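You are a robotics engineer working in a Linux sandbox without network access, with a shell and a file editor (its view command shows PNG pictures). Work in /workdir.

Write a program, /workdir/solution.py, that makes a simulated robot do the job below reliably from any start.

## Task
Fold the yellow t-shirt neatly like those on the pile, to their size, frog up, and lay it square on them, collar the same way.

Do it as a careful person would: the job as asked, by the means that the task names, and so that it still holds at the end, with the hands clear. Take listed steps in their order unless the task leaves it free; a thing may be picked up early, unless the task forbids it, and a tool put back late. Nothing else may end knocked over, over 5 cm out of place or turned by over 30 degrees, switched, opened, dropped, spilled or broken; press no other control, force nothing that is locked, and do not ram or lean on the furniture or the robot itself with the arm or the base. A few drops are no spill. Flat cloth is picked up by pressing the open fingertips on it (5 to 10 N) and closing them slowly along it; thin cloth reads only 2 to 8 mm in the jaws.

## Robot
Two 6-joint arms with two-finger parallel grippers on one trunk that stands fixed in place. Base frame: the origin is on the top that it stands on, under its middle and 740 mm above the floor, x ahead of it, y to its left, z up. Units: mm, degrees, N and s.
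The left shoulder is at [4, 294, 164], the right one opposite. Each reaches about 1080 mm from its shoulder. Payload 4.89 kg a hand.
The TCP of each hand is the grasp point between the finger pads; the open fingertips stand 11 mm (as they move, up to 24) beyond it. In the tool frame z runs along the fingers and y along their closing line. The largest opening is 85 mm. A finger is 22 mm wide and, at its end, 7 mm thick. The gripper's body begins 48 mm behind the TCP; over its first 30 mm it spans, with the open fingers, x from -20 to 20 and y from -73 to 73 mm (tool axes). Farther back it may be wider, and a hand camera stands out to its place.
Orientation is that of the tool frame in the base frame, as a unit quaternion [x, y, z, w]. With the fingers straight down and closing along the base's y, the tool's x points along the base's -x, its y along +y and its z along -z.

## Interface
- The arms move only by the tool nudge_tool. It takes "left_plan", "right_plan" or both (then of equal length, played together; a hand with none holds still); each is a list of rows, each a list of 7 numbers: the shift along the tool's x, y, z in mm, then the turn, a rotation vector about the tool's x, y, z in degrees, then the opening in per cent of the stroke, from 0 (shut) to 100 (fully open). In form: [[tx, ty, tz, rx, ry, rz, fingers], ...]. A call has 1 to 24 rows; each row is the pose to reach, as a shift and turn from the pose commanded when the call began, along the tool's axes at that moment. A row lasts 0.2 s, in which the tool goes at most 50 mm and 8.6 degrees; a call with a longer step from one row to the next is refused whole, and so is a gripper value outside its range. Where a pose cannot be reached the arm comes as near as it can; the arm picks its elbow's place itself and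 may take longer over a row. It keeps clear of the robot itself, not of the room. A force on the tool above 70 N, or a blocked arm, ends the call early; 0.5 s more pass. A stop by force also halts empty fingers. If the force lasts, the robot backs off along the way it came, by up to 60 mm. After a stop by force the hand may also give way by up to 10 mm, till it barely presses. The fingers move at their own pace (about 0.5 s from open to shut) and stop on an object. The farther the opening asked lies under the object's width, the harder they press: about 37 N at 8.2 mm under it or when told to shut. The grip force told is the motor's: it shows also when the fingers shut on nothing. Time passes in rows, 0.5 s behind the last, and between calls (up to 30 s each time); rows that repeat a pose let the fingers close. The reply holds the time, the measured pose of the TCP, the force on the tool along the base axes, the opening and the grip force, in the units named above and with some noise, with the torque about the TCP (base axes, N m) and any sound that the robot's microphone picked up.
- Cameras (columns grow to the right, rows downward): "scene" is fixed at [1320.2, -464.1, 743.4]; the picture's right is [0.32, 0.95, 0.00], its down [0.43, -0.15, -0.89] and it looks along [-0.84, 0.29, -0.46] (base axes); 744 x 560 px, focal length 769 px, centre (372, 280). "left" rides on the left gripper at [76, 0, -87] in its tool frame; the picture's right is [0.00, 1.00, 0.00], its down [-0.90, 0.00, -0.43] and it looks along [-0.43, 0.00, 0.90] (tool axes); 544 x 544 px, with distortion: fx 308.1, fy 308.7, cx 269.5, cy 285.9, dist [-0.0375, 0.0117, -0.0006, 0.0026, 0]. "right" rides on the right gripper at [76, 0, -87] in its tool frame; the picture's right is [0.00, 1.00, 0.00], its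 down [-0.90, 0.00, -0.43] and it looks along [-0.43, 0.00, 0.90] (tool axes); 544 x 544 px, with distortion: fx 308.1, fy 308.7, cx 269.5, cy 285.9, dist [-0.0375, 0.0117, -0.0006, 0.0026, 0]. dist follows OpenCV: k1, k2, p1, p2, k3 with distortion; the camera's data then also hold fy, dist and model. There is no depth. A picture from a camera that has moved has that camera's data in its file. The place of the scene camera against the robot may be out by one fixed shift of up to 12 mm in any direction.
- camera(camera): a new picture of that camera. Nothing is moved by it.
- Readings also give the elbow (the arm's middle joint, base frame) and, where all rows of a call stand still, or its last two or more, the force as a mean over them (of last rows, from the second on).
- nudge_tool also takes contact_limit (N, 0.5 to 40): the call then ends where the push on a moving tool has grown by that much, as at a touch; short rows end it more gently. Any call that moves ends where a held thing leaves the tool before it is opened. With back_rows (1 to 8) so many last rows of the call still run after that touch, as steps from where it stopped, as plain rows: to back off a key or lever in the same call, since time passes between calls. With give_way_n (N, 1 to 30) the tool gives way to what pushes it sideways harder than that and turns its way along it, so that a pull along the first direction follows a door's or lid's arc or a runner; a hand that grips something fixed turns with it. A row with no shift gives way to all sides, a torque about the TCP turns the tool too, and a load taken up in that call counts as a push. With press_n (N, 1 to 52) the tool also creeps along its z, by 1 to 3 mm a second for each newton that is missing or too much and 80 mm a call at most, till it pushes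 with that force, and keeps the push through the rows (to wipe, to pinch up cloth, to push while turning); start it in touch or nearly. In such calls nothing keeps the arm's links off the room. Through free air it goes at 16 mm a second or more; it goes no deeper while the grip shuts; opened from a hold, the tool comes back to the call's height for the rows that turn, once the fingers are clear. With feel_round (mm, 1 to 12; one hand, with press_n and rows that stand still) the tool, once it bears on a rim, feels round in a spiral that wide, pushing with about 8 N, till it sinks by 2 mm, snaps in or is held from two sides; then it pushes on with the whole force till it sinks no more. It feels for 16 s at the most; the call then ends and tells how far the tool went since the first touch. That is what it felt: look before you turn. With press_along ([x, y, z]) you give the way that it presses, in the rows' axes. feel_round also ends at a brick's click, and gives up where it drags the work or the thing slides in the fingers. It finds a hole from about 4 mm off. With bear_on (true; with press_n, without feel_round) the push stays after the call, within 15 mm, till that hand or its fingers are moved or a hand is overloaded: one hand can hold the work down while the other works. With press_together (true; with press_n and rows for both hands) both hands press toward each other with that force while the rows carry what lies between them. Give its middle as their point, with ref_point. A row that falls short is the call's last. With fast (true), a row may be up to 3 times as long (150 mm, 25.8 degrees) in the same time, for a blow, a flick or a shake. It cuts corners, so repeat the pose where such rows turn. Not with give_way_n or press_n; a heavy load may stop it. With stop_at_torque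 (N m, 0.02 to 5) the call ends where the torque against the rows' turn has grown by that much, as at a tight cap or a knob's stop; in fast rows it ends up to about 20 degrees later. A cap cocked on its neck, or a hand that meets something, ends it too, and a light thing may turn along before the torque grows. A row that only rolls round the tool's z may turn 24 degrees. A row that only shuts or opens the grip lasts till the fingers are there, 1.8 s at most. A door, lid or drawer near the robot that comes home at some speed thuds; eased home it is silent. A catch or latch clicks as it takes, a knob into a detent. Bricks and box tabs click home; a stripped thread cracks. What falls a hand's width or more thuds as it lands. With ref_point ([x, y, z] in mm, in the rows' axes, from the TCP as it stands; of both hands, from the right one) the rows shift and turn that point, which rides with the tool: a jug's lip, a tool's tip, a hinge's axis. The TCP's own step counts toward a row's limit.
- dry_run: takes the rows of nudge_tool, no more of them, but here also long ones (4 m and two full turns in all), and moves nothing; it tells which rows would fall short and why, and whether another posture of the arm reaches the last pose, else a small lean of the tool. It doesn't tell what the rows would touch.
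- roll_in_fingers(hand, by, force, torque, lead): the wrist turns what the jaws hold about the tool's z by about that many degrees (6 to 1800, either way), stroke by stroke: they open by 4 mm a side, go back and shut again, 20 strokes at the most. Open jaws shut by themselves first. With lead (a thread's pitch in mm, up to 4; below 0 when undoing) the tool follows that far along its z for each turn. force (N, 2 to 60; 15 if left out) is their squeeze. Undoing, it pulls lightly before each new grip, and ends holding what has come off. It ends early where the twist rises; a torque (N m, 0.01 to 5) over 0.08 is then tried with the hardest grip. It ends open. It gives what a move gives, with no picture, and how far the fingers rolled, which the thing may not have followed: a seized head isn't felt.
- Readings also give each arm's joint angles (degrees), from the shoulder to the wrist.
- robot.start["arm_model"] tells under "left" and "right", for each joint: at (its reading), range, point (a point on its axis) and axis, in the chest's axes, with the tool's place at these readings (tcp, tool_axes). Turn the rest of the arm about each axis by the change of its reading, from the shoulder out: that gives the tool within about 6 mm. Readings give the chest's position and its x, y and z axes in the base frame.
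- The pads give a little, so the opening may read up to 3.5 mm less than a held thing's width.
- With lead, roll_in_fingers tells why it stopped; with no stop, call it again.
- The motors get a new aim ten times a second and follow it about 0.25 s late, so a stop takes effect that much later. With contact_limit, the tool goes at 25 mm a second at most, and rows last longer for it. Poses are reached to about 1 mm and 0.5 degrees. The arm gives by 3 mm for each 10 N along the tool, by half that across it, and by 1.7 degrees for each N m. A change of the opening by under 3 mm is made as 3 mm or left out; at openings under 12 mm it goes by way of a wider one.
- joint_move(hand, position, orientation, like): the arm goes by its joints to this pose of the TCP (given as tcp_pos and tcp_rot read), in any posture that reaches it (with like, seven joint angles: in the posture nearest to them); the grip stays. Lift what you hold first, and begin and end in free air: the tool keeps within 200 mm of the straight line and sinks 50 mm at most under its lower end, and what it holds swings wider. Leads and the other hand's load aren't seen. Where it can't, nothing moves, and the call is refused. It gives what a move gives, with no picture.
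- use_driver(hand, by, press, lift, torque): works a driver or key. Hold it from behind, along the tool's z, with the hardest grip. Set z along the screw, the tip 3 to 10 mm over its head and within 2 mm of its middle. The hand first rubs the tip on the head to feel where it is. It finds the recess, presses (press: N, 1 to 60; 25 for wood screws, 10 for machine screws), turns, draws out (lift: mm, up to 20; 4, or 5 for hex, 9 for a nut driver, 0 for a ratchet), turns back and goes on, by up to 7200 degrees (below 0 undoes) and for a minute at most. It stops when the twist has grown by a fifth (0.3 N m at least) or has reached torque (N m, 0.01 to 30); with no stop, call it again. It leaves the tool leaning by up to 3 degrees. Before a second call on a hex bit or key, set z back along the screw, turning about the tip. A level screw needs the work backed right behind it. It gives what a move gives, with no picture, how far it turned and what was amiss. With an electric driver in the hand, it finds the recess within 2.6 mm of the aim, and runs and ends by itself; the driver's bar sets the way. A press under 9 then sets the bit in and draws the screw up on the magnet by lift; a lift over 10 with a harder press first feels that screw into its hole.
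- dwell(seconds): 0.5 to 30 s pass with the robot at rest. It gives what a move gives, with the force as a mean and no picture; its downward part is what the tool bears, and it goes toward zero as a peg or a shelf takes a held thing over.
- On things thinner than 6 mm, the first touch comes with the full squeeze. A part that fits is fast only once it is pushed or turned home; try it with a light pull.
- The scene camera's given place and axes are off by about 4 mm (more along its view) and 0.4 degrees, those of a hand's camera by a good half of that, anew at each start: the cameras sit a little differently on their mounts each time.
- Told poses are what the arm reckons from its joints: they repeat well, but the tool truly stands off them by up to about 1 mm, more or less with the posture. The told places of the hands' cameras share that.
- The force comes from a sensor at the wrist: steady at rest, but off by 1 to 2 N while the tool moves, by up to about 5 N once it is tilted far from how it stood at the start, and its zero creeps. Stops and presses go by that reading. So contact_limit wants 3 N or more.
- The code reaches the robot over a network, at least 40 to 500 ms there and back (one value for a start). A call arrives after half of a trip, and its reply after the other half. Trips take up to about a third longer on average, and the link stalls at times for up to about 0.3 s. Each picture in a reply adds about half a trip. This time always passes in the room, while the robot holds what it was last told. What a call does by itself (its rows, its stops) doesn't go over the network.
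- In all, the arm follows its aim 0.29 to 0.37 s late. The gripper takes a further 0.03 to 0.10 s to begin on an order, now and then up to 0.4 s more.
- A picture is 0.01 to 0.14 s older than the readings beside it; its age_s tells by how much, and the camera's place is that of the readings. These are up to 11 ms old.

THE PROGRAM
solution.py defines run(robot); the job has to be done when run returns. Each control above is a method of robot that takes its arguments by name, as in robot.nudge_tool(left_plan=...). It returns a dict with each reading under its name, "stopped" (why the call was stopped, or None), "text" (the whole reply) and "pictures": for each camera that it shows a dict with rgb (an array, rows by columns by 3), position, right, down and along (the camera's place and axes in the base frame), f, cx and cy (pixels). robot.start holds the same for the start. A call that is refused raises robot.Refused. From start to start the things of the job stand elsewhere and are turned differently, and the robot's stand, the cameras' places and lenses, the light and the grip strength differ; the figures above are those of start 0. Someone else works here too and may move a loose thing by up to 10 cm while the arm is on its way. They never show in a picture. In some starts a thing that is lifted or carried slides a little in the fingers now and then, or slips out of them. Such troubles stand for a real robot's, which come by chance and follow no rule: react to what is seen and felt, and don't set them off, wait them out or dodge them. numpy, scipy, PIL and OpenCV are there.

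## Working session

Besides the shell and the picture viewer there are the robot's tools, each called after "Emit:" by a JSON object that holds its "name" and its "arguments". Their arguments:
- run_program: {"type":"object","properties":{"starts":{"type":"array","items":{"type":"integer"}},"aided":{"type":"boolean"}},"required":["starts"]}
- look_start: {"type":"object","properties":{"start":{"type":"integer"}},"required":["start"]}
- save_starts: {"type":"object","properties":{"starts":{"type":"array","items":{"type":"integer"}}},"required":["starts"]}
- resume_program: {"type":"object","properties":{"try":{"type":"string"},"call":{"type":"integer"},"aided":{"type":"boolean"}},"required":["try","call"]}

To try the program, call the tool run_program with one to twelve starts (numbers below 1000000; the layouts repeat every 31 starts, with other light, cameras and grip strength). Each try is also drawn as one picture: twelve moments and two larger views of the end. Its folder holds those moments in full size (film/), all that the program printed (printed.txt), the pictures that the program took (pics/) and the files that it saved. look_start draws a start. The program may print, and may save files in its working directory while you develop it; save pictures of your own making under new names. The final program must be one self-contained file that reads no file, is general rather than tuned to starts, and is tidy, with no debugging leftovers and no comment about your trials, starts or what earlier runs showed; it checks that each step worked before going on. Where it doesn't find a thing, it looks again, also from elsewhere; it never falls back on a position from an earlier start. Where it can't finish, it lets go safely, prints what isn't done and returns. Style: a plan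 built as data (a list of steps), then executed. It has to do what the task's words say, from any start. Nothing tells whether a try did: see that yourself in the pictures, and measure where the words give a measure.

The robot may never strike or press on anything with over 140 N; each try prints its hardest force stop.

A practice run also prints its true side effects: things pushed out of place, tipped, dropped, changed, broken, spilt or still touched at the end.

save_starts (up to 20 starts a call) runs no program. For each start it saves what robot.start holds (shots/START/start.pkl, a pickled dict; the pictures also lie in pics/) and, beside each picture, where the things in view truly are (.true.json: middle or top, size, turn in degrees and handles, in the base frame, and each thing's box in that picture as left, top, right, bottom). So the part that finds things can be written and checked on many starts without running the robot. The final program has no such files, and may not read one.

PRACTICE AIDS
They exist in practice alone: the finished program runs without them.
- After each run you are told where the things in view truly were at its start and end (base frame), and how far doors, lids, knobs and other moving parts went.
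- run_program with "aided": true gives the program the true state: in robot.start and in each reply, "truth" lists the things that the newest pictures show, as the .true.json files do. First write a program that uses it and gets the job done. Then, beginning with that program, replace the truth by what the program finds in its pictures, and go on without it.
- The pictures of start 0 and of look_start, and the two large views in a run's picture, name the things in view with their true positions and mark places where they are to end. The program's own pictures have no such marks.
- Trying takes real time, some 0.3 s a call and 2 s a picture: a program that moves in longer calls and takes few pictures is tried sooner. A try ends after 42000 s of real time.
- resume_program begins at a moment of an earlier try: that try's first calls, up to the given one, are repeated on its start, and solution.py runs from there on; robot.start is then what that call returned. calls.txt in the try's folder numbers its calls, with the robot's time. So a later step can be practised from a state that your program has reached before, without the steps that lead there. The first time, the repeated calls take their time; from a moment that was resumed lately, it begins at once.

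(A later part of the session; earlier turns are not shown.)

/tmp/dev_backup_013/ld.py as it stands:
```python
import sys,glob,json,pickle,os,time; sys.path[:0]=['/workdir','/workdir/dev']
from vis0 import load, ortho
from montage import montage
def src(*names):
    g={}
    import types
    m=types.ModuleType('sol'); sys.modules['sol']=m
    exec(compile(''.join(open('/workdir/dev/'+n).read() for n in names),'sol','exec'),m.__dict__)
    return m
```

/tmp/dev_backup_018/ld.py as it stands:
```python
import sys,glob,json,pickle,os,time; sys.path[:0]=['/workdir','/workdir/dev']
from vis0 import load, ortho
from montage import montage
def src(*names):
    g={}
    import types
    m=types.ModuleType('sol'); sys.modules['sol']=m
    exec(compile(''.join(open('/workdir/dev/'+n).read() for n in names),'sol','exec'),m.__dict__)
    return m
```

```bash
cd /workdir && cat dev/job.py
```

```text
# ---------------------------------------------------------------- the job

def note(*text):
    pass


IDLE = {hand: Way(np.array([400.0, 420 * SIDE[hand], 260.0]), 0.0, STROKE, slack=30) for hand in HANDS}


def eye_over(xy, height, tilt=12.0):
    """The hand's pose that puts its camera over a place."""
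    return Way(at(xy, height) - tool_axes(0.0, (tilt, 0.0))[0] @ [76, 0, -87 - TIP], 0.0, STROKE, (tilt, 0.0), slack=15)


class Job:
    variant = dict(sweep=True, stroke=0, quick=False, opening=56.0)

    def __init__(self, robot):
        self.arms = Arms(robot)
        self.pile = self.view = self.shirt = self.body = self.top_view = None
        self.edge = 550.0
        self.side = 1.0
        self.moves = []
        self.weak_pinches = 0
        self.laid = False

    # ---- looking

    @property
    def near(self):
        """The hand on the free side of the table."""
        return HANDS[int(self.side > 0)]

    @property
    def far(self):
        """The hand on the pile's side."""
        return HANDS[int(self.side < 0)]

    def parking(self):
        x, y = self.pile.middle
        return {self.near: eye_over((440, -150 * self.side), 665),
                self.far: eye_over((np.clip(x + 20, 290, 440), self.side * np.clip(abs(y), 270, 320)), 520)}

    def survey(self):
        for x, y in ((400, 240), (300, 260), (470, 180)):
            self.arms.travel({hand: [eye_over((x, y * SIDE[hand]), 560)] for hand in HANDS})
            pictures = [self.arms.picture(hand) for hand in HANDS]
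            piles = [pile for pile in map(find_pile, pictures) if pile]
            if piles:
                self.pile = piles[0]
                self.side = np.sign(self.pile.middle[1])
                views = [TopView(picture, 4.0) for picture in pictures]
                self.edge = min(view.far_edge() for view in views)
                if not any(view.shows_floor_beyond(self.edge) for view in views):
                    self.arms.space.front = self.edge + 85
                self.arms.space.side[self.near] += 70
                note("pile", self.pile, "edge", self.edge, self.arms.space)
                return

    def knows_pile(self):
        return self.pile is not None

    def off_pile(self, view):
        """The largest piece of cloth beside the pile."""
        corners = self.pile.corners(10)
        shape = np.concatenate([view.shifted(corners, z) for z in (0, PILE_HEIGHT + 25 * self.laid)])
        beside = view.cloth & ~paint(cv2.convexHull(shape.astype(np.float32))[:, 0])
        return next(iter(pieces(ndimage.binary_opening(beside, iterations=2), 4000)), None)

    def look(self):
        if self.pile is None:
            return
        poses = self.parking()
        self.arms.travel({hand: [pose] for hand, pose in poses.items()})
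        picture = self.arms.picture(self.far)
        if self.laid:
            self.top_view = TopView(picture, PILE_HEIGHT + 16)
        else:
            self.pile = find_pile(picture) or self.pile
        self.view = TopView(self.arms.picture(self.near), 4.0)
        for last in (False, False, True):
            self.shirt = self.off_pile(self.view)
            if last or (self.laid if self.shirt is None else self.view.shows_all_of(self.shirt)):
                break
            x, y = (250, 0) if self.shirt is None else GRID[grow(self.shirt, 5) & ~self.view.seen].mean(0)
            eye = np.clip(x + 60, 280, 620), -self.side * np.clip(-self.side * y, 0, 300)
            self.arms.travel({self.near: [eye_over(eye, 480)], self.far: [poses[self.far]]})
            self.view.add(TopView(self.arms.picture(self.near), 4.0))
        if self.shirt is None and not self.laid:
            raise Setback("the shirt is not in sight")

    def shows_print(self, hem):
        """Whether the print shows at its distance from the hem, which no flap from above reaches."""
        along = (GRID - hem[0]) @ across(unit(hem[1] - hem[0]))
        return ((self.view.water | self.view.frog) & self.shirt & (along > 180) & (along < 250)).sum() * PX ** 2 > 150

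    def rim(self):
        """The shirt's outline, along and across its body."""
        return self.body.local(outline(self.shirt)).T

    # ---- room on the table

    def place_for(self, half, angle, spread, x_wanted):
        """The pose near this heading in which a shape lies best on the free table.

        The shape is given by half its outline: along, across, and how far each point must stay from the table's far edge."""
        along, aside, margin = np.r_[half, np.multiply(half, [1, -1, 1])].T
        options = []
        middles = np.stack(np.meshgrid(np.arange(250, 500, 5), -self.side * np.arange(0, 320, 10)), -1).reshape(-1, 1, 2)
        for turn in np.arange(-spread, spread + 1, 5):
            points = middles + Box(np.zeros(2), angle + turn, 0, 0).point(along, aside)
            x, y = points[..., 0], np.abs(points[..., 1])
            over = [33 - self.pile.distance(points), 2 * (x + margin - self.edge), (y - 420) / 2,
                    (200 - np.hypot(x - 60, y - 420)) / 2, (150 - np.hypot(x, y)) / 2]
            cost = sum(np.maximum(part, 0).max(1) ** 2 for part in over) + 0.5 * turn ** 2
            cost += 0.01 * middles[:, 0, 1] ** 2 + 0.03 * (middles[:, 0, 0] - x_wanted) ** 2
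            options.append((cost.min(), middles[cost.argmin(), 0].astype(float), angle + turn))
        _, middle, angle = min(options, key=lambda option: option[0])
        note("place", middle, angle)
        return middle, direction(angle)

    def folding_heading(self):
        """The collar's heading for folding: away from that of the pile, since the shirt is turned over onto it."""
        return 0.0 if abs(wrap(self.pile.angle)) > 90 else 180.0

    def places(self, axis, turn_over=False):
        """Places for the spread shirt that the hands can turn it to from this axis, those nearest to the folding heading first.

        Yields the shirt's middle, the direction of its collar and the hands' turn."""
        shape = np.c_[SHIRT - [SHIRT_LENGTH / 2, 0], [20, 20, 20, -60, -60, 15, 5]]
        collars = [(self.folding_heading(), 25), (90 * self.side, 15), (-90 * self.side, 15), (self.folding_heading() + 180, 25)]
        for collar, spread in collars[:3 + turn_over]:
            middle, toward = self.place_for(shape, collar, spread, 410)
            turn = wrap(heading(toward) - heading(axis) + 180 * turn_over)
            if abs(turn) < 135:
                yield middle, toward, turn

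    # ---- carrying

    def reach_for(self, choices, hands=HANDS):
        """Goes to the first of these sets of grips that the arms have room for; returns its hands and the routes from there."""
        tried = []
        for grips in choices:
            tried.append(assign(grips, IDLE, hands, self.arms.space))
            if tried[-1][0] > -3:
                break
        room, hands, paths = max(tried, key=lambda option: option[0], default=(-np.inf, (), {}))
        note("take %d room %.0f" % (len(tried), room), {h: (paths[h][1].tip[:2], round(paths[h][1].yaw)) for h in hands})
        if room < -15:
            raise Setback("the arms cannot reach a carry")
        self.arms.travel({hand: path[:2] for hand, path in paths.items()})
        return hands, {hand: path[2:] for hand, path in paths.items()}

    def take(self, choices, hands=HANDS, force=PRESS, **pinch):
        """Reaches for a set of grips and pinches the cloth there; returns the routes."""
        hands, routes = self.reach_for(choices, hands)
        self.arms.pinch(hands, force, **pinch)
        if not all(self.arms.holds(hand) for hand in hands):
            raise Setback("a pinch came up empty")
        return routes

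    def let_go(self):
        """Brings what the hands may hold down over the table, opens them and raises them."""
        ways = {hand: self.arms.here(hand) for hand in HANDS}
        carrying = [hand for hand, way in ways.items() if way.opening < 10 and way.tip[2] > 90]
        back = max([0.0] + [ways[hand].tip[0] - (self.edge - 150) for hand in carrying])
        paths = {}
        for hand, way in ways.items():
            over = way
            if hand in carrying:
                over = replace(way, tip=way.tip - [back, 0, 0], slack=45)
                way = replace(over, tip=at(over.tip, 90))
            opened = replace(way, opening=max(way.opening, 50))
            paths[hand] = [over, way, opened, replace(opened, tip=at(way.tip, max(way.tip[2], 150)), lean=(0.0, 0.0), slack=45)]
        self.arms.send(self.arms.plan(paths)[0])

    # ---- spreading

    def lay_by_one(self, grip):
        """Hangs the shirt from one pinch and lays it out long."""
        middle, travel = self.place_for([[-270, 60, 20], [-150, 80, 20], [0, 90, 20], [200, 0, 30]], -90 * self.side, 30, 400)
        turn = np.clip(wrap(heading(travel) - grip.closing + 90, 180), -45, 45)
        route = laying(grip.spot, middle + 200 * travel, travel, 460, turn, -10)
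        route = self.take([[replace(grip, route=route)]], [self.near])
        self.laid = False
        self.arms.move(route)

    def lay_by_two(self, grips, choices, length, widest=0.0):
        """Hangs the shirt between two pinches, draws it taut and lays it down; a choice is (end, travel, turn)."""
        routes = self.take(together(grips, laying((grips[0].spot + grips[1].spot) / 2, end, travel, length, turn, 40))
                           for end, travel, turn in choices)
        line = routes["left"][3].tip - routes["right"][3].tip
        span, outward = np.linalg.norm(line), unit(line)
        if widest > span + 12:
            taut = {hand: replace(route[3], tip=route[3].tip + SIDE[hand] * outward * (widest - span) / 2)
                    for hand, route in routes.items()}
            self.arms.move({hand: route[:4] + [taut[hand]] for hand, route in routes.items()}, upto=4)
            self.arms.move({hand: [replace(way, lean=self.arms.pose[hand].lean, slack=9, speed=5)]
                            for hand, way in taut.items()}, contact_limit=3.5)
            gained = np.linalg.norm(self.arms.pose["left"].tip - self.arms.pose["right"].tip) - 4 - span
            note("span", span, "gained", gained)
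            routes = {hand: [replace(way, tip=way.tip + SIDE[hand] * outward * gained / 2) for way in route[4:]]
                      for hand, route in routes.items()}
        self.arms.move(routes)

    def lay_by_ends(self, tips):
        middle, travel = self.place_for([[165, 220, 30], [60, 200, 30], [0, 145, 30], [-80, 145, 30], [-165, 145, 30]], 0.0, 20, 430)
        turn = wrap(heading(across(travel)) - heading(tips[0] - tips[1]), 180)
        turns = [turn, wrap(turn + 180)][:1 + (abs(turn) > 50)]
        self.lay_by_two([Grip(*tip_grip(self.shirt, tip)) for tip in tips],
                        [(middle + 165 * travel, travel, turn) for turn in turns], 335, 430)

    def lay_by_hem(self, hem):
        """Lays the shirt out by its hem, which lets the shoulders and sleeves fall straight."""
        places = self.places(across(unit(hem[1] - hem[0])))
        self.lay_by_two([Grip(*tip_grip(self.shirt, corner)) for corner in hem],
                        ((middle - 218 * toward, -toward, turn) for middle, toward, turn in places), 425, 255)

    def lay_by_top(self, hem):
        """Lays the shirt face down by its two upper corners, which lets the hem fall straight."""
        frame, rim = Box(np.mean(hem, 0), heading(hem[1] - hem[0]) + 90, 0, 0), outline(self.shirt)
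        along, aside = frame.local(rim).T
        grips = [Grip(*tip_grip(self.shirt, rim[(along + 0.55 * sign * aside - 400 * (sign * aside < 110)).argmax()]))
                 for sign in (-1, 1)]
        length = frame.local((grips[0].spot + grips[1].spot) / 2)[0]
        places = self.places(across(unit(grips[1].spot - grips[0].spot)), self.shows_print(hem))
        note("face up", self.shows_print(hem), "length", length)
        self.lay_by_two(grips, ((middle + (length - 200) * toward, toward, turn) for middle, toward, turn in places), length + 30)

    def next_move(self):
        """The move that brings the shirt, as it lies now, nearest to lying flat, and what to take it by."""
        if self.laid and (self.shirt is None or self.shirt.sum() * PX ** 2 < 15000):
            return "one", self.lay_by_one, Grip(self.pile.middle - [0, 40 * self.side], 45.0 * self.side, top=PILE_HEIGHT + 25)
        rim, ends = outline(self.shirt), farthest_pair(self.shirt)
        if self.laid:
            return "one", self.lay_by_one, Grip(*tip_grip(self.shirt, rim[self.pile.distance(rim).argmax()]), top=10)
        body, off = find_body(self.shirt)
        hem = find_hem(self.view, self.shirt)
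        last = self.moves[-1] if self.moves else None
        note("body", body, "off %.0f" % off, "hem", hem, "ends", ends, "area", self.shirt.sum() * PX ** 2)
        if body and body.length > 370 and off < 15:
            hem = [rim[(rim @ direction(body.angle + turn)).argmax()] for turn in (135, -135)]
        if hem and self.moves.count("top") < 3 and self.moves[-3:] != ["turn"] * 3:
            if self.shows_print(hem) or self.moves[-2:] == ["hem", "hem"]:
                return "top", self.lay_by_top, hem
            return "hem" if abs(wrap(heading(hem[1] - hem[0]) + 90 - self.folding_heading())) < 135 else "turn", self.lay_by_hem, hem
        if last == "ends":
            deepest = rim[np.abs((rim - ends[0]) @ across(unit(ends[1] - ends[0]))).argmax()]
            return "deepest", self.lay_by_ends, (deepest, rim[np.linalg.norm(rim - deepest, axis=1).argmax()])
        if last in ("one", "hem", "turn", "top") and not hem and np.linalg.norm(ends[0] - ends[1]) > 320:
            return "ends", self.lay_by_ends, ends
        tip = rim[np.linalg.norm(rim - GRID[self.shirt].mean(0), axis=1).argmax()]
        return "one", self.lay_by_one, Grip(*tip_grip(self.shirt, tip), top=10)

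    def spread(self):
        name, move, hold = self.next_move()
        note("MOVE", name)
        self.moves = [] if name == "one" else self.moves
        self.moves.append("dropped")
        move(hold)
        self.moves[-1] = name

    def lies_flat(self):
        if self.laid or self.moves[-1] not in ("hem", "turn") or (self.view.frog & self.shirt).sum() * PX ** 2 > 150:
            return False
        self.body, off = find_body(self.shirt)
        if self.body is None or abs(wrap(self.body.angle - self.folding_heading())) > 45:
            return False
        aside = self.rim()[1]
        note("flat?", self.body, "off %.1f" % off, "sleeves", aside.min(), aside.max())
        beyond = self.body.point(np.array([-1, -1, 1, 1]) * (self.body.length / 2 - 18), np.array([1, -1, 0.5, -0.5]) * 140)[:, 0] - self.edge
        return self.body.length > 421 and self.body.width > 288 and off < 12 and beyond.max() < -3

    # ---- folding

    def edge_fold(self, outside, inward, crease, loss, rest, sweep=False, **pinch):
        """The grip that takes an edge, met on the way in from outside, and turns it over a crease."""
        grip, held = edge_grip(self.shirt, outside, inward, **pinch)
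        depth = (crease - held) @ inward
        end = held + inward * (2 * depth - loss)
        brush = sweeping(held + inward * (depth + 8), end + inward * 40, rest + 8) if sweep else []
        return replace(grip, route=folding(grip, end, rest) + brush)

    def overhang(self, sign):
        """How far the shirt stands out beyond the line of this side's fold, from the hem to the shoulder."""
        along, aside = self.rim()
        stations = np.arange(along.min() + 20, along.max() - 35, 20)
        return np.array([np.max(sign * aside[np.abs(along - a) < 11], initial=0) for a in stations]) - FOLDED_WIDTH / 2

    def in_place(self):
        """Whether the middle of the body still lies where it was spread."""
        along, aside = self.rim()
        ends = along[np.abs(aside) < 70]
        return len(ends) > 0 and max(abs(ends.min() + self.body.length / 2), abs(ends.max() - self.body.length / 2)) < 18

    def fold_side(self, sign):
        body, half = self.body, FOLDED_WIDTH / 2
        inward = -sign * across(direction(body.angle))
        along, aside = self.rim()
        aside = sign * aside
        grips = []
        if aside[along < -130].max() > half + 25:
            hem = along[(aside > half) & (aside < half + 50)].min()
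            grips.append(self.edge_fold(body.point(hem + 30, sign * 200), inward, body.point(0.0, sign * (half - 16)), 0.0, 6.0,
                                        self.variant['sweep']))
        cuff = np.where(along > 20, aside + 0.4 * along, 0).argmax()
        if aside[along > 20].max() > half + 25:
            sleeve = min(along[cuff], body.length / 2 - (105 if aside[cuff] > 205 else 122))
            grips.append(self.edge_fold(body.point(sleeve, sign * 280), inward, body.point(0.0, sign * (half - 4)), 0.0,
                                        6.0 + 6 * (sign < 0), self.variant['sweep'], least=6.0))
        if not grips:
            raise Setback("the side does not lie straight")
        self.arms.move(self.take([grips] + [[grip] for grip in grips[::-1]]))

    def side_folded(self, sign):
        overhang = self.overhang(sign)
        note("profile", sign, overhang.round())
        return self.in_place() and overhang.max() < 32 and overhang.min() > -28

    def sides(self, first, last):
        """Where the shirt's two sides run, across the body, between two places along it."""
        along, aside = self.rim()
        within = (along > first) & (along < last)
        return np.median(aside[within & (aside > 30)]), np.median(aside[within & (aside < -30)])

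    def fold_half(self):
        body, along = self.body, self.rim()[0]
        sides = self.sides(along.min() + 15, along.min() + 55)
        crease = body.point(along.max() - FOLDED_LENGTH - 4)
        note("hem sides", sides)
        self.arms.move(self.take([[
            self.edge_fold(body.point(along.min() - 20, side - sign * 19), direction(body.angle), crease, 20.0, 16.0, least=6.0, top=8.0)
            for side, sign in zip(sides, (1, -1))]]))

    def packet_ends(self):
        """Where the fold and the collar of the halved shirt lie along the body."""
        along, aside = self.rim()
        return np.median(along[along < along.min() + 18]), along.max()

    def halved(self):
        fold, neck = self.packet_ends()
        overhang = np.r_[self.overhang(1), self.overhang(-1)]
        note("halved", fold, neck, overhang.round())
        return 215 < neck - fold < 262 and overhang.max() < 35 and overhang.min() > -30

    # ---- onto the pile

    def lay_on_pile(self):
        body, inward = self.body, -direction(self.body.angle)
        fold, neck = self.packet_ends()
        middle = np.mean(self.sides(fold + 25, neck - 45))
        opening = np.clip(2 * (neck - fold) - body.length + 10, self.variant['opening'], 66) + 9 * self.weak_pinches
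        grips, held = zip(*(edge_grip(self.shirt, body.point(neck + 20, middle + sign * 66), inward, 6.0, 6.0, opening, 6.0)
                            for sign in (1, -1)))
        length = body.local(np.mean(held, 0))[0] - fold + opening / 4 - 12
        note("packet", fold, neck, middle, length, opening)
        quick = self.variant['quick']
        routes = self.take((together(grips, turning_over((grips[0].spot + grips[1].spot) / 2, inward, length, self.pile.point(foot),
                                                         direction(self.pile.angle))) for foot in (-115.0, -108.0)),
                           force=10.0, waits=3 + 3 * quick, quick=quick)
        if min(map(self.arms.width, HANDS)) < 4.5 - self.weak_pinches:
            self.weak_pinches += 1
            raise Setback("a pinch missed some of the layers")
        self.laid, self.weak_pinches = True, 0
        self.arms.move(routes)

    def laid_print(self):
        """The folded shirt that the one print on top of the pile belongs to."""
        prints = [box for box, _ in find_prints(self.top_view) if self.pile.distance(box.middle) < 0]
        return prints[0] if len(prints) == 1 else None

    def on_pile(self, margin=45.0):
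        """Whether the shirt lies frog up on the pile, collar the same way, with all of it within a margin of the edges."""
        laid = self.laid and self.shirt is None and self.laid_print()
        if not laid:
            return False
        cloth = min(pieces(self.top_view.cloth, 20000), key=lambda piece: np.linalg.norm(GRID[piece].mean(0) - self.pile.middle))
        shift, turn = self.pile.local(laid.middle), wrap(laid.angle - self.pile.angle)
        beyond = self.pile.distance(outline(cloth)).max()
        note("on pile", shift, turn, beyond)
        return np.abs(shift).max() < margin and abs(turn) < margin / 2 and beyond < margin

    def stroke(self, aside, lag):
        """The grip that strokes a shoulder, which lies short of its place by so much, toward the collar end."""
        pile, z = self.pile, PILE_HEIGHT + (12, 9, 13)[self.variant['stroke']]
        start, end = pile.point(60.0 - lag, aside), pile.point(60.0 - lag + np.clip(lag + 14, 24, 42), aside)
        return Grip(start, pile.angle, [Way(at(end, z), 0.0, 0.0, speed=12), Way(at(end, z + 70), 0.0, 0.0, speed=25)], z, 0.0)

    def smooth(self):
        """Strokes the shoulders outward with the shut fingers till they lie on those of the pile."""
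        for _ in range(4):
            laid = self.laid_print()
            if laid is None:
                return
            lags = {aside: 90 - self.pile.local(laid.point(90.0, aside))[0] for aside in (64.0, -64.0)}
            note("lags", lags)
            strokes = [self.stroke(aside, lag) for aside, lag in lags.items() if lag > 4]
            if not strokes:
                return
            at_once = assign(strokes, IDLE, HANDS, self.arms.space)[0] > 7
            for group in [strokes] if at_once else [[stroke] for stroke in strokes]:
                hands, routes = self.reach_for([group])
                if self.variant['stroke'] == 2:
                    rows = self.arms.plan({hand: routes[hand] for hand in hands}, 1)[0]
                    self.arms.send({hand: np.r_[[self.arms.pose[hand].vector()] * 5, rows[hand]] for hand in hands}, press_n=2.5)
                    routes = {hand: route[1:] for hand, route in routes.items()}
                self.arms.move(routes)
            self.look()
```

```bash
cd /workdir && cat dev/plan.py dev/devwrap.py dev/main.py dev/keys.py dev/fake.py dev/t.py dev/smoke.py mk.sh | cut -c1-400; cat dev/seq.py dev/steps.py dev/onpile.py dev/show.py dev/zoom.py dev/body.py; ls runs | tail -30
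```

```text
# ---------------------------------------------------------------- the plan

@dataclass
class Step:
    """Something to do, how to see that it is done, how often to try, and whether the shirt still lies fit for another try."""
    name: str
    act: Callable
    done: Callable
    tries: int = 1
    fit_to_retry: Callable = lambda job: True


PLAN = [
    Step("find the pile", Job.survey, Job.knows_pile, 2),
    Step("spread the shirt face down", Job.spread, Job.lies_flat, 9),
    Step("fold in the first side", partial(Job.fold_side, sign=1), partial(Job.side_folded, sign=1), 3, Job.in_place),
    Step("fold in the second side", partial(Job.fold_side, sign=-1), partial(Job.side_folded, sign=-1), 3, Job.in_place),
    Step("fold the hem up to the shoulders", Job.fold_half, Job.halved, 3, Job.in_place),
    Step("turn the shirt over onto the pile", Job.lay_on_pile, Job.on_pile, 3, lambda job: not job.laid and job.halved()),
    Step("smooth the shoulders", Job.smooth, partial(Job.on_pile, margin=22.0)),
]
START_OVER_AT, ROUNDS = 1, 1


def carry_out(job, step):
    """Tries a step until a fresh look shows it done."""
    for _ in range(step.tries):
        note("STEP", step.name)
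        try:
            step.act(job)
        except Setback as setback:
            note("setback", setback)
            job.let_go()
        job.look()
        if step.done(job):
            return True
        if not step.fit_to_retry(job):
            break
    return False


def execute(job):
    """Goes through the plan, and spreads the shirt anew if a fold turns out badly; returns the steps that are not done."""
    index, rounds = 0, 1
    try:
        while index < len(PLAN):
            if carry_out(job, PLAN[index]):
                index += 1
            elif index > START_OVER_AT and rounds < ROUNDS:
                index, rounds = START_OVER_AT, rounds + 1
            else:
                break
    except Setback as setback:
        print("Stopped: %s." % setback)
        job.let_go()
    return PLAN[index:]


def run(robot):
    left = execute(Job(robot))
    print("Not done: %s." % "; ".join(step.name for step in left) if left else "The shirt lies folded on the pile.")


import time, json
np.set_printoptions(precision=1, suppress=True, linewidth=200)
def note(*a):
    with open('log.txt','a') as f: print(*a,file=f)
class Logged:
    def __init__(s,robot): s.r=robot; s.start=robot.start; s.Refused=robot.Refused; s.n=0; s.t=robot.start.get('t',0)
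    def nudge_tool(s,**kw):
        t0=time.time(); s.n+=1
        try: o=s.r.nudge_tool(**kw)
        except s.Refused as e: note(f'#{s.n} REFUSED',e,time.time()-t0); raise
        hs=[h for h in HANDS if h+'_plan' in kw]
        note(f"#{s.n} t={o['t']:.1f} (+{o['t']-s.t:.1f}) real={time.time()-t0:.0f} rows={len(kw[hs[0]+'_plan'])}",{k:v for k,v in kw.items() if not k.endswith('plan')} or '',o['stopped'] or '',*re.findall('.*out of reach.*',o['text']))
        s.t=o['t']
        for h in hs:
            ax=Rotation.from_quat(o[h+'_tcp_rot']).as_matrix(); y,l=yaw_and_lean(ax)
            note(f"      {h} tip {np.array(o[h+'_tcp_pos'])+TIP*ax[:,2]} yaw {y:.0f} lean {l} F {o[h+'_force']} w {o[h+'_gripper_width']} gf {o[h+'_finger_force']}")
        return o
    def dwell(s,**kw):
        s.n+=1; note(f'#{s.n} dwell'); return s.r.dwell(**kw)
    def camera(s,**kw):
        s.n+=1; o=s.r.camera(**kw)
        tr=[x for x in o.get('truth',[]) or [] if x['name']=='yellow t-shirt']
        note(f"#{s.n} pic {kw['camera']}",json.dumps({k:v for k,v in tr[0].items() if k in('own_corners','lies_open','neck','top_z','centre','corners')}) if tr else '')
        return o
def which(robot):
    k=np.r_[robot.start['left_tcp_pos'],robot.start['right_tcp_pos']]
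    return min(KEYS,key=lambda n:np.abs(k-KEYS[n]).sum())
_run=run
def run(robot):
    note('wall',time.time())
    n=which(robot)
    k=[0,1,2,3,7,9,13,16,20,22,26,29].index(n) if n in [0,1,2,3,7,9,13,16,20,22,26,29] else n%12
    Job.variant=dict(sweep=k%2==0,stroke=k%3,quick=(k//2)%2==1,opening=(56.,62.)[k//6])
    note('layout',n,'variant',Job.variant)
    _run(Logged(robot))
    note('wall',time.time())
KEYS={0: [601.1, 35.0, 290.5, 598.9, -434.0, 290.7], 1: [424.3, 485.1, 337.5, 474.7, -6.7, 340.4], 2: [531.4, 463.0, 362.6, 559.8, -39.0, 276.3], 3: [556.5, 67.9, 317.3, 470.1, -305.1, 342.5], 4: [463.9, 100.5, 359.7, 492.9, -344.8, 354.3], 5: [474.9, 11.6, 297.0, 555.8, -434.1, 357.1], 6: [554.0, 86.7, 334.8, 519.1, -480.5, 345.8], 7: [474.0, -5.6, 294.8, 518.8, -556.1, 361.6], 8: [560.0, 34.0, 3
import sys; sys.path.insert(0,'/workdir/dev')
from ld import *
import numpy as np, cv2
from scipy.spatial.transform import Rotation as Rot
class Refused(Exception): pass
class Fake:
    Refused=Refused
    def __init__(s,n):
        s.start=pickle.load(open(f'/workdir/shots/{n}/start.pkl','rb')); s.o=dict(s.start); s.o['t']=0.; s.o['stopped']=None; s.o['text']=''; s.trace=[]
    def nudge_tool(s,**kw):
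        o=dict(s.o)
        for h in ('left','right'):
            if h+'_plan' not in kw: continue
            P=np.array(kw[h+'_plan']); assert 1<=len(P)<=24
            Q=np.r_[np.zeros((1,6)),P[:,:6]]
            d=np.linalg.norm(np.diff(Q[:,:3],axis=0),axis=1); R=Rot.from_rotvec(Q[:,3:],degrees=True); a=np.degrees((R[:-1].inv()*R[1:]).magnitude())
            if d.max()>50 or a.max()>8.6: raise Refused(f'step {d.max():.1f} {a.max():.1f}')
            R0=Rot.from_quat(o[h+'_tcp_rot'])
            o[h+'_tcp_pos']=list(np.array(o[h+'_tcp_pos'])+R0.apply(P[-1,:3])); o[h+'_tcp_rot']=list((R0*R[-1]).as_quat())
            o[h+'_gripper_width']=max(3.,P[-1,6]*.85); n=len(P)
        o['t']+=0.2*n+0.7; s.o=o; return o
    def dwell(s,seconds): return s.o
    def camera(s,camera): return {'pictures':{camera:None}}
def layouts():
    L={}
    known={0:(307,285,214),1:(163,-189,1),21:(286,-324,-31),22:(323,-313,-31),24:(254,-268,8),6:(284,313,202)}
    for n in range(31):
        T=[t for g in glob.glob(f'/workdir/shots/{n}/pics/*.true.json') for t in json.load(open(g))['things']]
        p=[t for t in T if t['name'].startswith('folded')]; sh=[t for t in T if t['name']=='yellow t-shirt']
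        p=(*p[0]['centre'][:2],p[0]['yaw']+90) if p else known.get(n)
        B=n in (1,2,12,15,16,17,21,22,24,29,30)
        edge=700 if B or n in(27,28) else 545 if n in(7,20,26) else 600 if n==5 else 643
        L[n]=(p,sh[0] if sh else None,edge)
    return L
if __name__=='__main__':
    for n,(p,s,e) in layouts().items(): print(n,p,s and s['centre'],e)
import sys; sys.path.insert(0,'/workdir/dev')
from fake import *
from why import why
np.set_printoptions(precision=0,suppress=True,linewidth=250)
S=src("core.py","vision.py","handle.py","job.py")
out=[]; V_='-v' in sys.argv; args=[a for a in sys.argv[1:] if a.isdigit()]
S.note=lambda *a: out.append(' '.join(map(str,a)))
def play(self,plan,**o):
    rows,room,c=plan
    if room<0: out.append('ROOM %.0f %s %s'%(room,o,{h:r[-1,:4] for h,r in rows.items()})+(why(S,rows,self.space) if V_ else ''))
    if '-l' in sys.argv: out.append('\n   '+' '.join(f'{h[0]}{r[-1]}' for h,r in rows.items()))
    e=self.send(rows,**o)
    if e: out.append('STOP '+e)
S.Arms.play=play
oa=S.assign
def assign(*a):
    r=oa(*a); out.append('r%.0f'%r[0])
    if r[0]<0 and V_:
        out.append(why(S,S.choose_leans(S.refine(r[2])[0],a[3])[0],a[3]))
    return r
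S.assign=assign
class V: pass
for n,(p,sh,edge) in layouts().items():
    if p is None or (args and str(n) not in args): continue
    out.clear(); f=Fake(n); j=S.Job(f); t0=time.time()
    j.arms.move({h:[S.eye_over((400,240*S.SIDE[h]),560)] for h in S.HANDS})
    j.pile=S.Box(np.array(p[:2],float),p[2],214,182); j.side=np.sign(p[1]); j.edge=edge; j.arms.space.side[j.near]+=70
    if j.side<0: j.arms.space.front=788
    def park(name): j.arms.travel({h:[w] for h,w in j.parking().items()}); out.append('| '+name)
    pf=j.place_for; last=[]
    def place(*a):
        r=pf(*a); last[:]=r[0],S.heading(r[1]); return r
    j.place_for=place
    full=lambda b: S.paint(S.shirt_points(b,np.r_[S.SHIRT,S.SHIRT[::-1]*[1,-1]]))
    def T(f,*a):
        try: f(*a)
        except S.Setback as e: out.append('SETBACK '+str(e))
    park('one'); j.shirt=S.paint(np.array(sh['corners'])[:,:2]); rim=S.outline(j.shirt)
    T(j.lay_by_one,S.Grip(*S.tip_grip(j.shirt,rim[np.linalg.norm(rim-sh['own_corners'][3][:2],axis=1).argmin()])))
    park('ends'); b=S.Box(last[0],last[1],0,0); j.shirt=S.paint(b.point(np.array([-195,-100,215,-100]),np.array([0,80,0,-80])))
    T(j.lay_by_ends,S.farthest_pair(j.shirt))
    def pose():
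        a,b=[j.arms.pose[h].tip[:2] for h in S.HANDS]; m=(a+b)/2; t=S.across(S.unit(a-b))
        return m,t*np.sign(t@(np.array([370,-j.side*80])-m))
    b=S.Box(last[0],last[1],330,302); hem=lambda b:[b.point(-b.length/2,151),b.point(-b.length/2,-151)]
    short=lambda b:S.paint(b.point(np.array([-165,100,135,175,175,135,100,-165]),np.array([151,151,230,230,-230,-230,-151,-151])))
    j.shirt=short(b); up=(n%2==1)!=('-u' in sys.argv); late='-late' in sys.argv
    for k in range(5):
        j.shows_print=lambda h:up
        if (up and not(late and k==0)) or ('-top' in sys.argv and k and done and not topped):
            park('top'); T(j.lay_by_top,hem(b)); m,t=pose(); up=False; topped=True
            L=330 if b.length<400 else 365
            b=S.Box(m+t*(L-b.length/2),S.heading(-t),b.length,302); j.shirt=short(b) if b.length<400 else full(b); out.append('->%.0f'%b.angle)
            continue
        if not k: topped=False
        park('hem'); T(j.lay_by_hem,hem(b)); m,t=pose(); b=S.Box(m+t*228,S.heading(t),428,302); j.shirt=full(b); out.append('->%.0f'%b.angle)
        done=abs(S.wrap(b.angle-j.folding_heading()))<45
        if done and not up and (topped or '-top' not in sys.argv): break
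    park('SIDES %s %.0f'%(b.middle,b.angle))
    j.body=b; j.shirt=full(b); T(j.fold_side,1); park(''); T(j.fold_side,-1); park('half')
    j.shirt=S.paint(S.Box(b.middle,b.angle,420,180).corners()); T(j.fold_half); park('pile')
    j.shirt=S.paint(S.Box(b.point(92.),b.angle,240,180).corners()); j.arms.width=lambda h:6.
    T(j.lay_on_pile); park('smooth'); L=[S.Box(j.pile.point(-20.),j.pile.angle,214,182),None]; j.laid_print=lambda:L.pop(0); j.look=lambda:None
    T(j.smooth); park('off'); j.shirt=None; j.laid=True; T(j.spread); park('')
    print(n,np.array(p),edge,'t=%.0f'%(f.o['t']),' '.join(o for o in out if not o.startswith(('span','strip','packet','take','face','place','hem sides','MOVE','lags'))),flush=True)
import sys; sys.path.insert(0,'/workdir/dev')
from fake import *
np.set_printoptions(precision=1,suppress=True,linewidth=250)
S=src("core.py","vision.py","handle.py","job.py","plan.py")
S.note=print
def P(run,n): return glob.glob(f'/workdir/runs/{run}_start27/pics/{n:03d}_*.png')[0]
seq=[P('008',n) for n in (2,3,6,7)]+[P('011',n) for n in (51,52,59,60,68,69,78,79,90,91)+(90,91)*6]
f=Fake(27)
def camera(camera):
    g=seq.pop(0); print('PIC',camera,g); assert camera in g
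    return {'pictures':{camera:load(g)}}
f.camera=camera
S.PLAN[1].act=lambda j:j.moves.append('hem'); S.Job.variant=dict(sweep=True,stroke=int(sys.argv[1]),quick=sys.argv[1]=='2',opening=56.); S.Arms.width=lambda s,h:max(6.,float(s.reading[h+'_gripper_width']))
S.run(f)
#!/bin/bash
cd /workdir/dev; cat "$@" > ../solution.py
# seq.py cols runs[:from[:to]]... : ortho views of the shirt camera at every look, with the move that followed
import sys,re; sys.path.insert(0,'/workdir/dev')
from ld import *
import numpy as np, cv2
def looks(d):
    out=[]
    for g in sorted(glob.glob(d+'/pics/*.png')):
        if 'scene' in g or '/000_' in g: continue
        c=json.load(open(g[:-4]+'.json'))
        if c['position'][2]>580: out.append(g)
    return out
def marks(d):
    m={}; n=0
    for l in open(d+'/log.txt'):
        r=re.match(r'#(\d+) pic',l)
        if r: n=int(r[1]); m[n]=dict(t='',g=[])
        elif not n: continue
        elif l.startswith('MOVE'): m[n]['t']+=' '+l[5:].strip()
        elif l.startswith('STEP') and 'spread' not in l: m[n]['t']+=' '+l[5:].strip().replace('fold ','').replace('in the ','')[:14]
        elif l.startswith('face up True'): m[n]['t']+=' FLIP'
        elif l.startswith('setback'): m[n]['t']+=' !'
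        elif l.startswith('take'): m[n]['g']+=[(float(a),float(b),float(c)) for a,b,c in re.findall(r'array\(\[ *(-?[\d.]+) *, *(-?[\d.]+) *\]\), (-?\d+)',l)]
    ks=sorted(m); P=allpics(d); out={}
    for i,(k,g) in enumerate(zip(ks,P)): out[g]=m[k]
    L=looks(d); last=None
    for g in P:
        if g in L: last=g
        elif last and g in out: out[last]=dict(t=out[last]['t']+out[g]['t'],g=out[last]['g']+out[g]['g'])
    return out
def allpics(d): return [g for g in sorted(glob.glob(d+'/pics/*.png')) if '/000_' not in g]
if __name__=='__main__':
    cols=int(sys.argv[1]); ims=[];lab=[]
    for d in sys.argv[2:]:
        d,*r=d.split(':'); L=looks(d); M=marks(d)
        if r: L=L[int(r[0]):int(r[1]) if len(r)>1 else None]
        for g in L:
            c=load(g); y0=-460 if c['position'][1]<0 else -300
            im=ortho(c,x0=70,x1=690,y0=y0,y1=y0+760,s=2)[:,:,::-1].copy(); k=M.get(g,dict(t='',g=[]))
            for x,y,yaw in k['g']:
                h=19.5*np.array([-np.sin(np.radians(yaw)),np.cos(np.radians(yaw))]); P=lambda q:(int((q[1]-y0)/2),int((q[0]-70)/2))
                cv2.line(im,P([x,y]-h),P([x,y]+h),(255,0,0),2)
            ims.append(im); lab.append(d.split('start')[1]+'/'+os.path.basename(g)[:3]+k['t'])
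        while len(ims)%cols: ims.append(np.zeros_like(ims[0])); lab.append('')
    montage(ims,'/workdir/view/a.png',cols,min(380,1960//cols),lab)
# steps.py runs... : shirt-frame views before side 1, side 2, hem fold, transfer (last occurrence)
import sys,re; sys.path.insert(0,'/workdir/dev')
from body import *
import seq
ims=[];lab=[]
for d in sys.argv[1:]:
    L=seq.looks(d); M=seq.marks(d); b=None; row=[]
    for key in ('first side','second side','the hem up','turn the'):
        G=[g for g in L if key in M.get(g,dict(t=''))['t']]
        if not G: row.append((np.zeros((490,540,3),'u1'),'')); continue
        if b is None: im,b=framed(G[0])
        else: im,_=framed(G[0],b)
        if b is not None:
            for x,y,yaw in M[G[0]]['g']:
                h=19.5*np.array([-np.sin(np.radians(yaw)),np.cos(np.radians(yaw))]); P=lambda q:(int(270-b.local(q)[1]),int(245-b.local(q)[0]))
                cv2.line(im,P([x,y]-h),P([x,y]+h),(255,0,0),1)
        row.append((im,d.split('start')[1]+'/'+os.path.basename(G[0])[:3]))
    for im,l in row: ims.append(im[:,20:-20] if im.shape[1]>200 else im); lab.append(l)
cols=8 if len(ims)>12 else 4
montage(ims,'view/a.png',cols,1960//cols,lab)
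# onpile.py cols pic:x:y:angle:z ... : ortho in the pile's true frame with its nominal box
import sys; sys.path.insert(0,'/workdir/dev')
from ld import *
from vis0 import project
import numpy as np, cv2
S=src('core.py','vision.py')
def framed(g,x,y,ang,z,h=150,s=.5):
    c=load(g); b=S.Box(np.array([x,y]),ang,229,189)
    A,B=np.meshgrid(np.arange(h,-h,-s),np.arange(h,-h,-s),indexing='ij')
    uv=project(c,np.dstack([b.point(A,B),np.full_like(A,z)])).astype('f')
    im=cv2.remap(c['rgb'],uv[...,0],uv[...,1],cv2.INTER_CUBIC)[:,:,::-1].copy()
    for m,col in ((0,(255,0,0)),(25,(0,0,255)),(-25,(0,0,255))):
        cv2.rectangle(im,(int((h-94.5-m)/s),int((h-114.5-m)/s)),(int((h+94.5+m)/s),int((h+114.5+m)/s)),col,1)
    return im
if __name__=='__main__':
    ims=[];lab=[]
    for a in sys.argv[2:]:
        g,*r=a.split(':'); ims.append(framed(g,*map(float,r))); lab.append(g[5:].replace('pics/',''))
    montage(ims,'view/a.png',int(sys.argv[1]),min(600,1950//int(sys.argv[1])),lab)
# show.py run [x y half] : every look (shirt camera) zoomed, plus final views and scene crops
import sys; sys.path.insert(0,'/workdir/dev')
from ld import *
import numpy as np, cv2
S=src('core.py','vision.py')
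d=sys.argv[1]; L=[g for g in sorted(glob.glob(d+'/pics/*.png'))]; skip=int(sys.argv[2]) if len(sys.argv)>2 else 0
hand=[g for g in L if 'scene' not in g]; top=[];lab=[]
looks=[g for g in hand[:-2] if load(g)['position'][2]>580][skip:]
px,py=(map(float,sys.argv[3:5]) if len(sys.argv)>4 else (416,206))
for g in looks:
    c=load(g); v=S.TopView(c,4.); m=[m for m in S.pieces(v.cloth,8000) if np.linalg.norm(S.GRID[m].mean(0)-[px,py])>120]
    if not m: continue
    p=S.GRID[m[0]]; x,y=(p.max(0)+p.min(0))/2; h=np.ptp(p,axis=0).max()/2+25
    top.append(ortho(c,x0=x-h,x1=x+h,y0=y-h,y1=y+h,s=h/240)[:,:,::-1].copy()); lab.append(os.path.basename(g))
for g in hand[-2:]:
    top.append(ortho(load(g),x0=px-170,x1=px+170,y0=py-170,y1=py+170,s=170/240)[:,:,::-1].copy()); lab.append(os.path.basename(g))
for g in [g for g in L if 'scene' in g]:
    im=cv2.imread(g); hsv=cv2.cvtColor(im,cv2.COLOR_BGR2HSV); m=(hsv[...,0]>18)&(hsv[...,0]<35)&(hsv[...,1]>130); m[:170]=0
    r,c=np.nonzero(m); r,c=int(np.clip(np.median(r),190,370)),int(np.clip(np.median(c),190,554))
    top.append(im[r-190:r+190,c-190:c+190]); lab.append(os.path.basename(g))
montage(top,'/workdir/view/a.png',4,480,lab)
# zoom.py cols files... : ortho at 1 mm/px round the shirt
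import sys; sys.path.insert(0,'/workdir/dev')
from ld import *
import numpy as np, cv2
cols=int(sys.argv[1]); ims=[];lab=[]
for g in sys.argv[2:]:
    g,*c=g.split(':'); x,y=map(float,c[:2]) if c else (420,0); h=float(c[2]) if len(c)>2 else 300
    ims.append(ortho(load(g),x0=x-h,x1=x+h,y0=y-h,y1=y+h,s=h/300)[:,:,::-1].copy()); lab.append(g[5:].replace('pics/',''))
montage(ims,'/workdir/view/a.png',cols,min(600,1900//cols),lab)
# body.py cols run:pic ... : ortho in the shirt's own frame
import sys; sys.path.insert(0,'/workdir/dev')
from ld import *
from vis0 import project
import numpy as np, cv2
S=src('core.py','vision.py')
def framed(g,b=None,along=(-245,245),aside=270,s=1.,z=4.):
    c=load(g)
    if b is None:
        v=S.TopView(c,4.); b=[x for x in (S.find_body(m)[0] for m in S.pieces(v.cloth,30000)) if x]
        b=b[0] if b else None
    if b is None: return np.zeros((100,100,3),'u1'),None
    A,B=np.meshgrid(np.arange(along[1],along[0],-s),np.arange(aside,-aside,-s),indexing='ij')
    P=b.point(A,B); uv=project(c,np.dstack([P,np.full_like(A,z)])).astype('f')
    return cv2.remap(c['rgb'],uv[...,0],uv[...,1],cv2.INTER_CUBIC)[:,:,::-1].copy(),b
if __name__=='__main__':
    ims=[];lab=[]
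    for a in sys.argv[2:]:
        d,n=a.split(':'); g=glob.glob(f'runs/{d}/pics/{int(n):03d}_*.png')[0]
        ims.append(framed(g)[0]); lab.append(a)
    montage(ims,'view/a.png',int(sys.argv[1]),min(540,1960//int(sys.argv[1])),lab)
014_start53
015_start0
015_start1
015_start2
015_start3
015_start4
015_start5
016_start0
016_start1
016_start2
016_start3
016_start4
016_start5
016_start6
016_start7
017_start0
017_start1
017_start2
018_start62
018_start63
018_start64
018_start65
018_start69
018_start71
018_start75
018_start78
018_start82
018_start84
018_start88
018_start91
```

```bash
cd /workdir && python3 dev/seq.py 6 runs/018_start63 runs/018_start64 runs/018_start71
```

```text
(no output)
```

View /workdir/view/a.png

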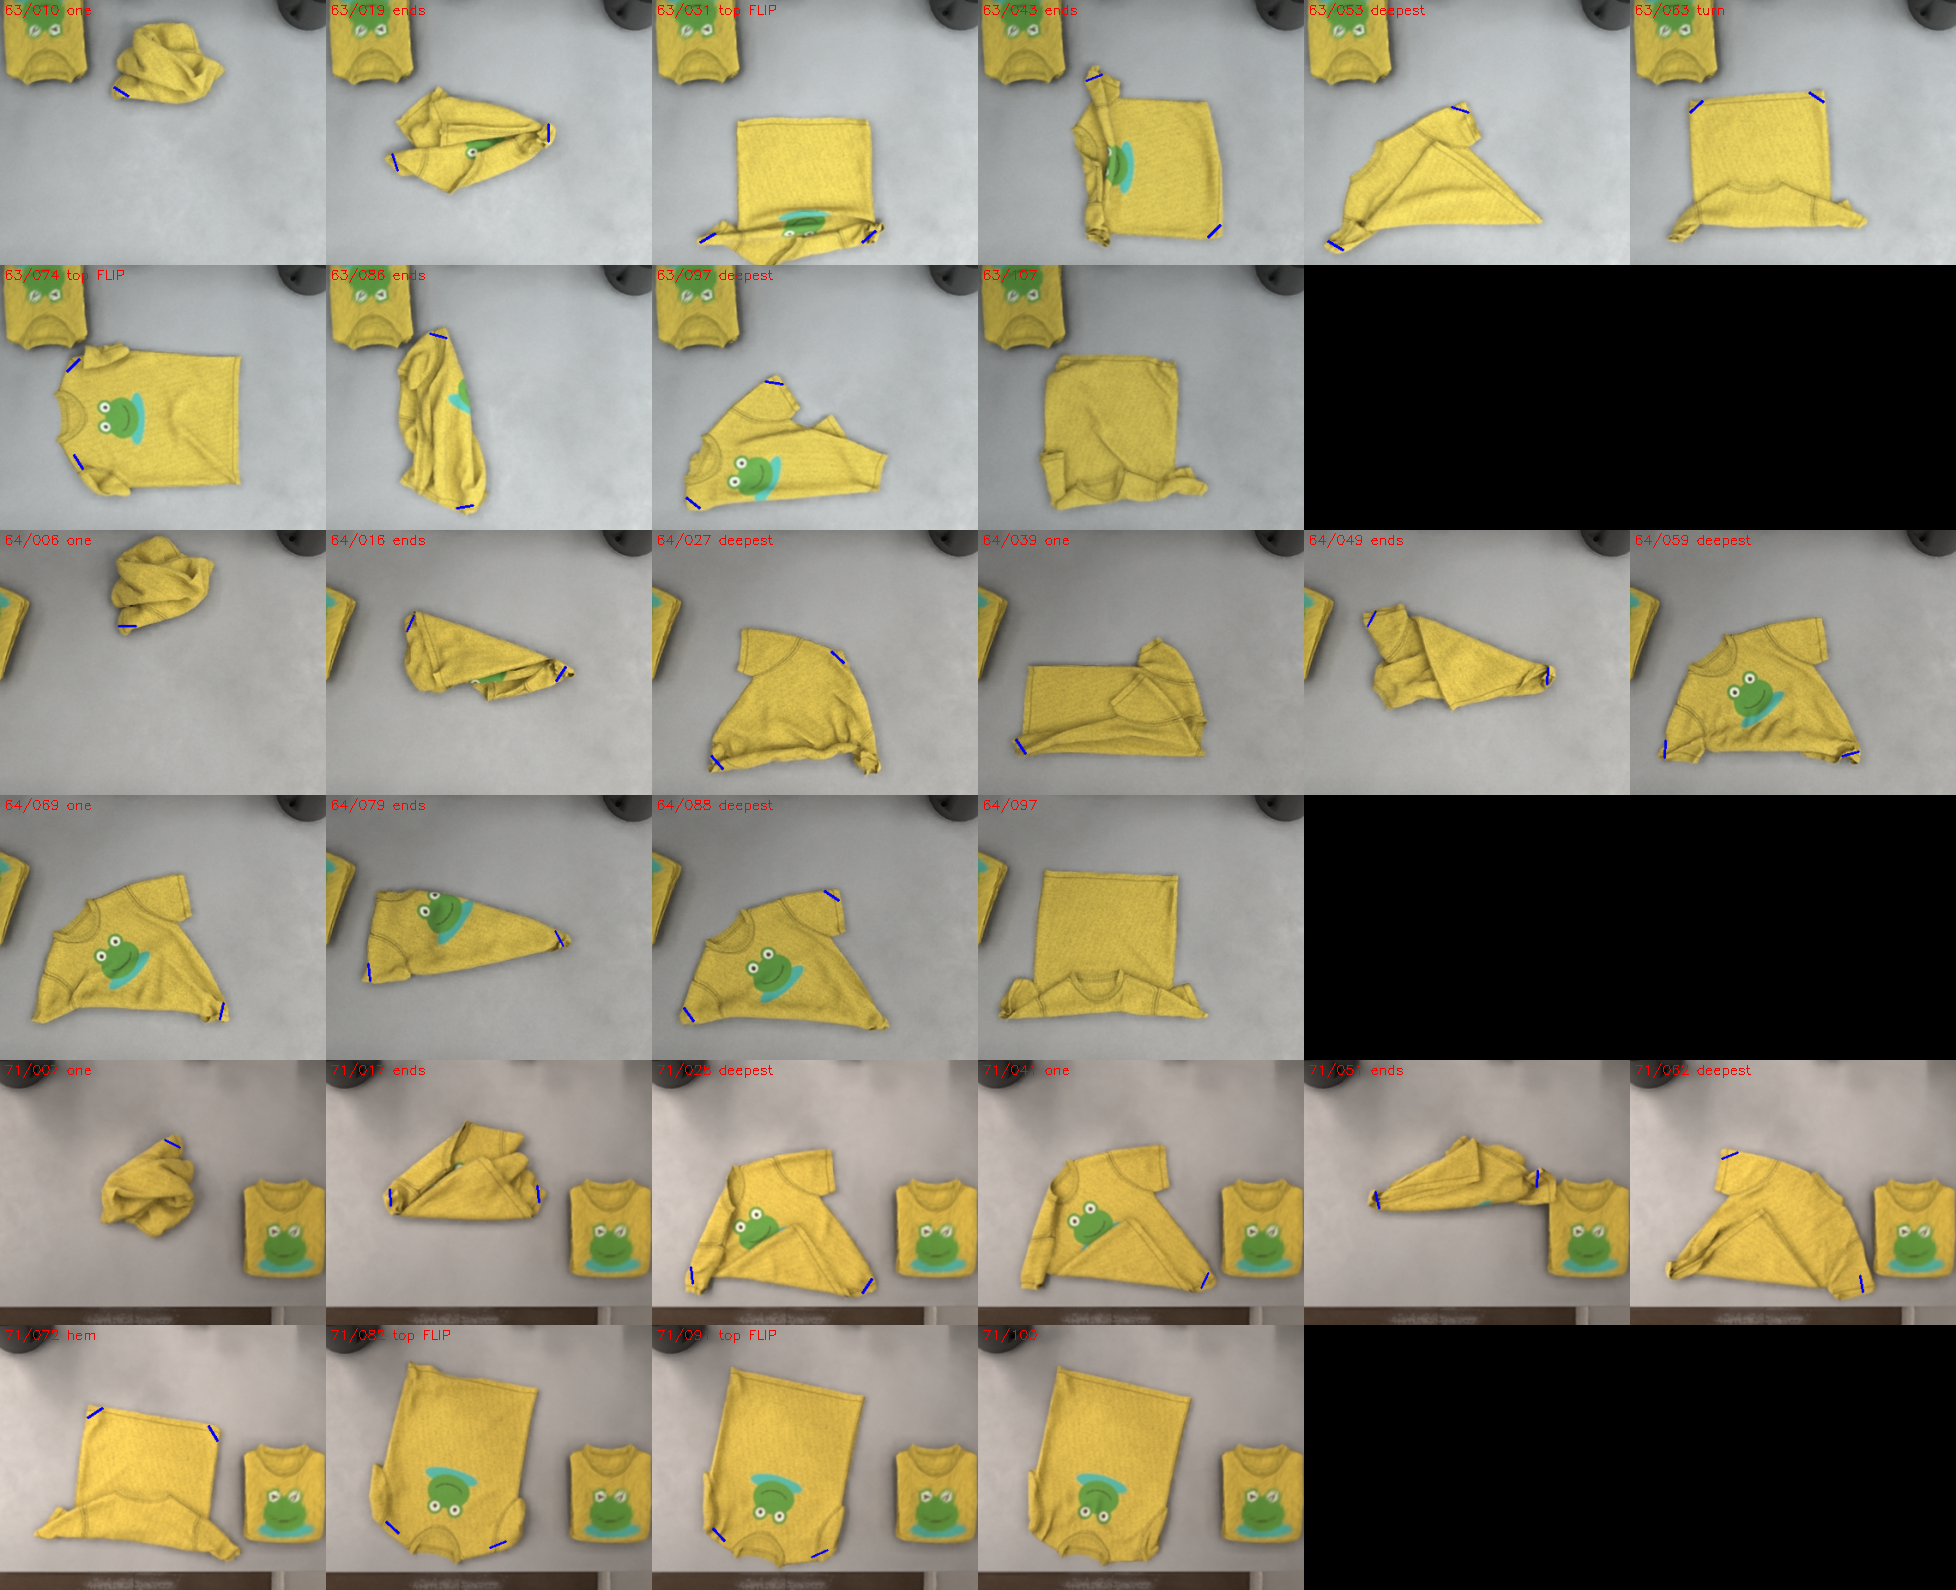

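```bash
cd /workdir && python3 dev/seq.py 6 runs/018_start78 runs/018_start84 runs/018_start88 runs/018_start91 && cp view/a.png view/b.png && python3 dev/seq.py 6 runs/018_start62:0:6 runs/018_start65:0:6 runs/018_start69:0:12 runs/018_start75:0:6 runs/018_start82:0:6
```

```text
(no output)
```

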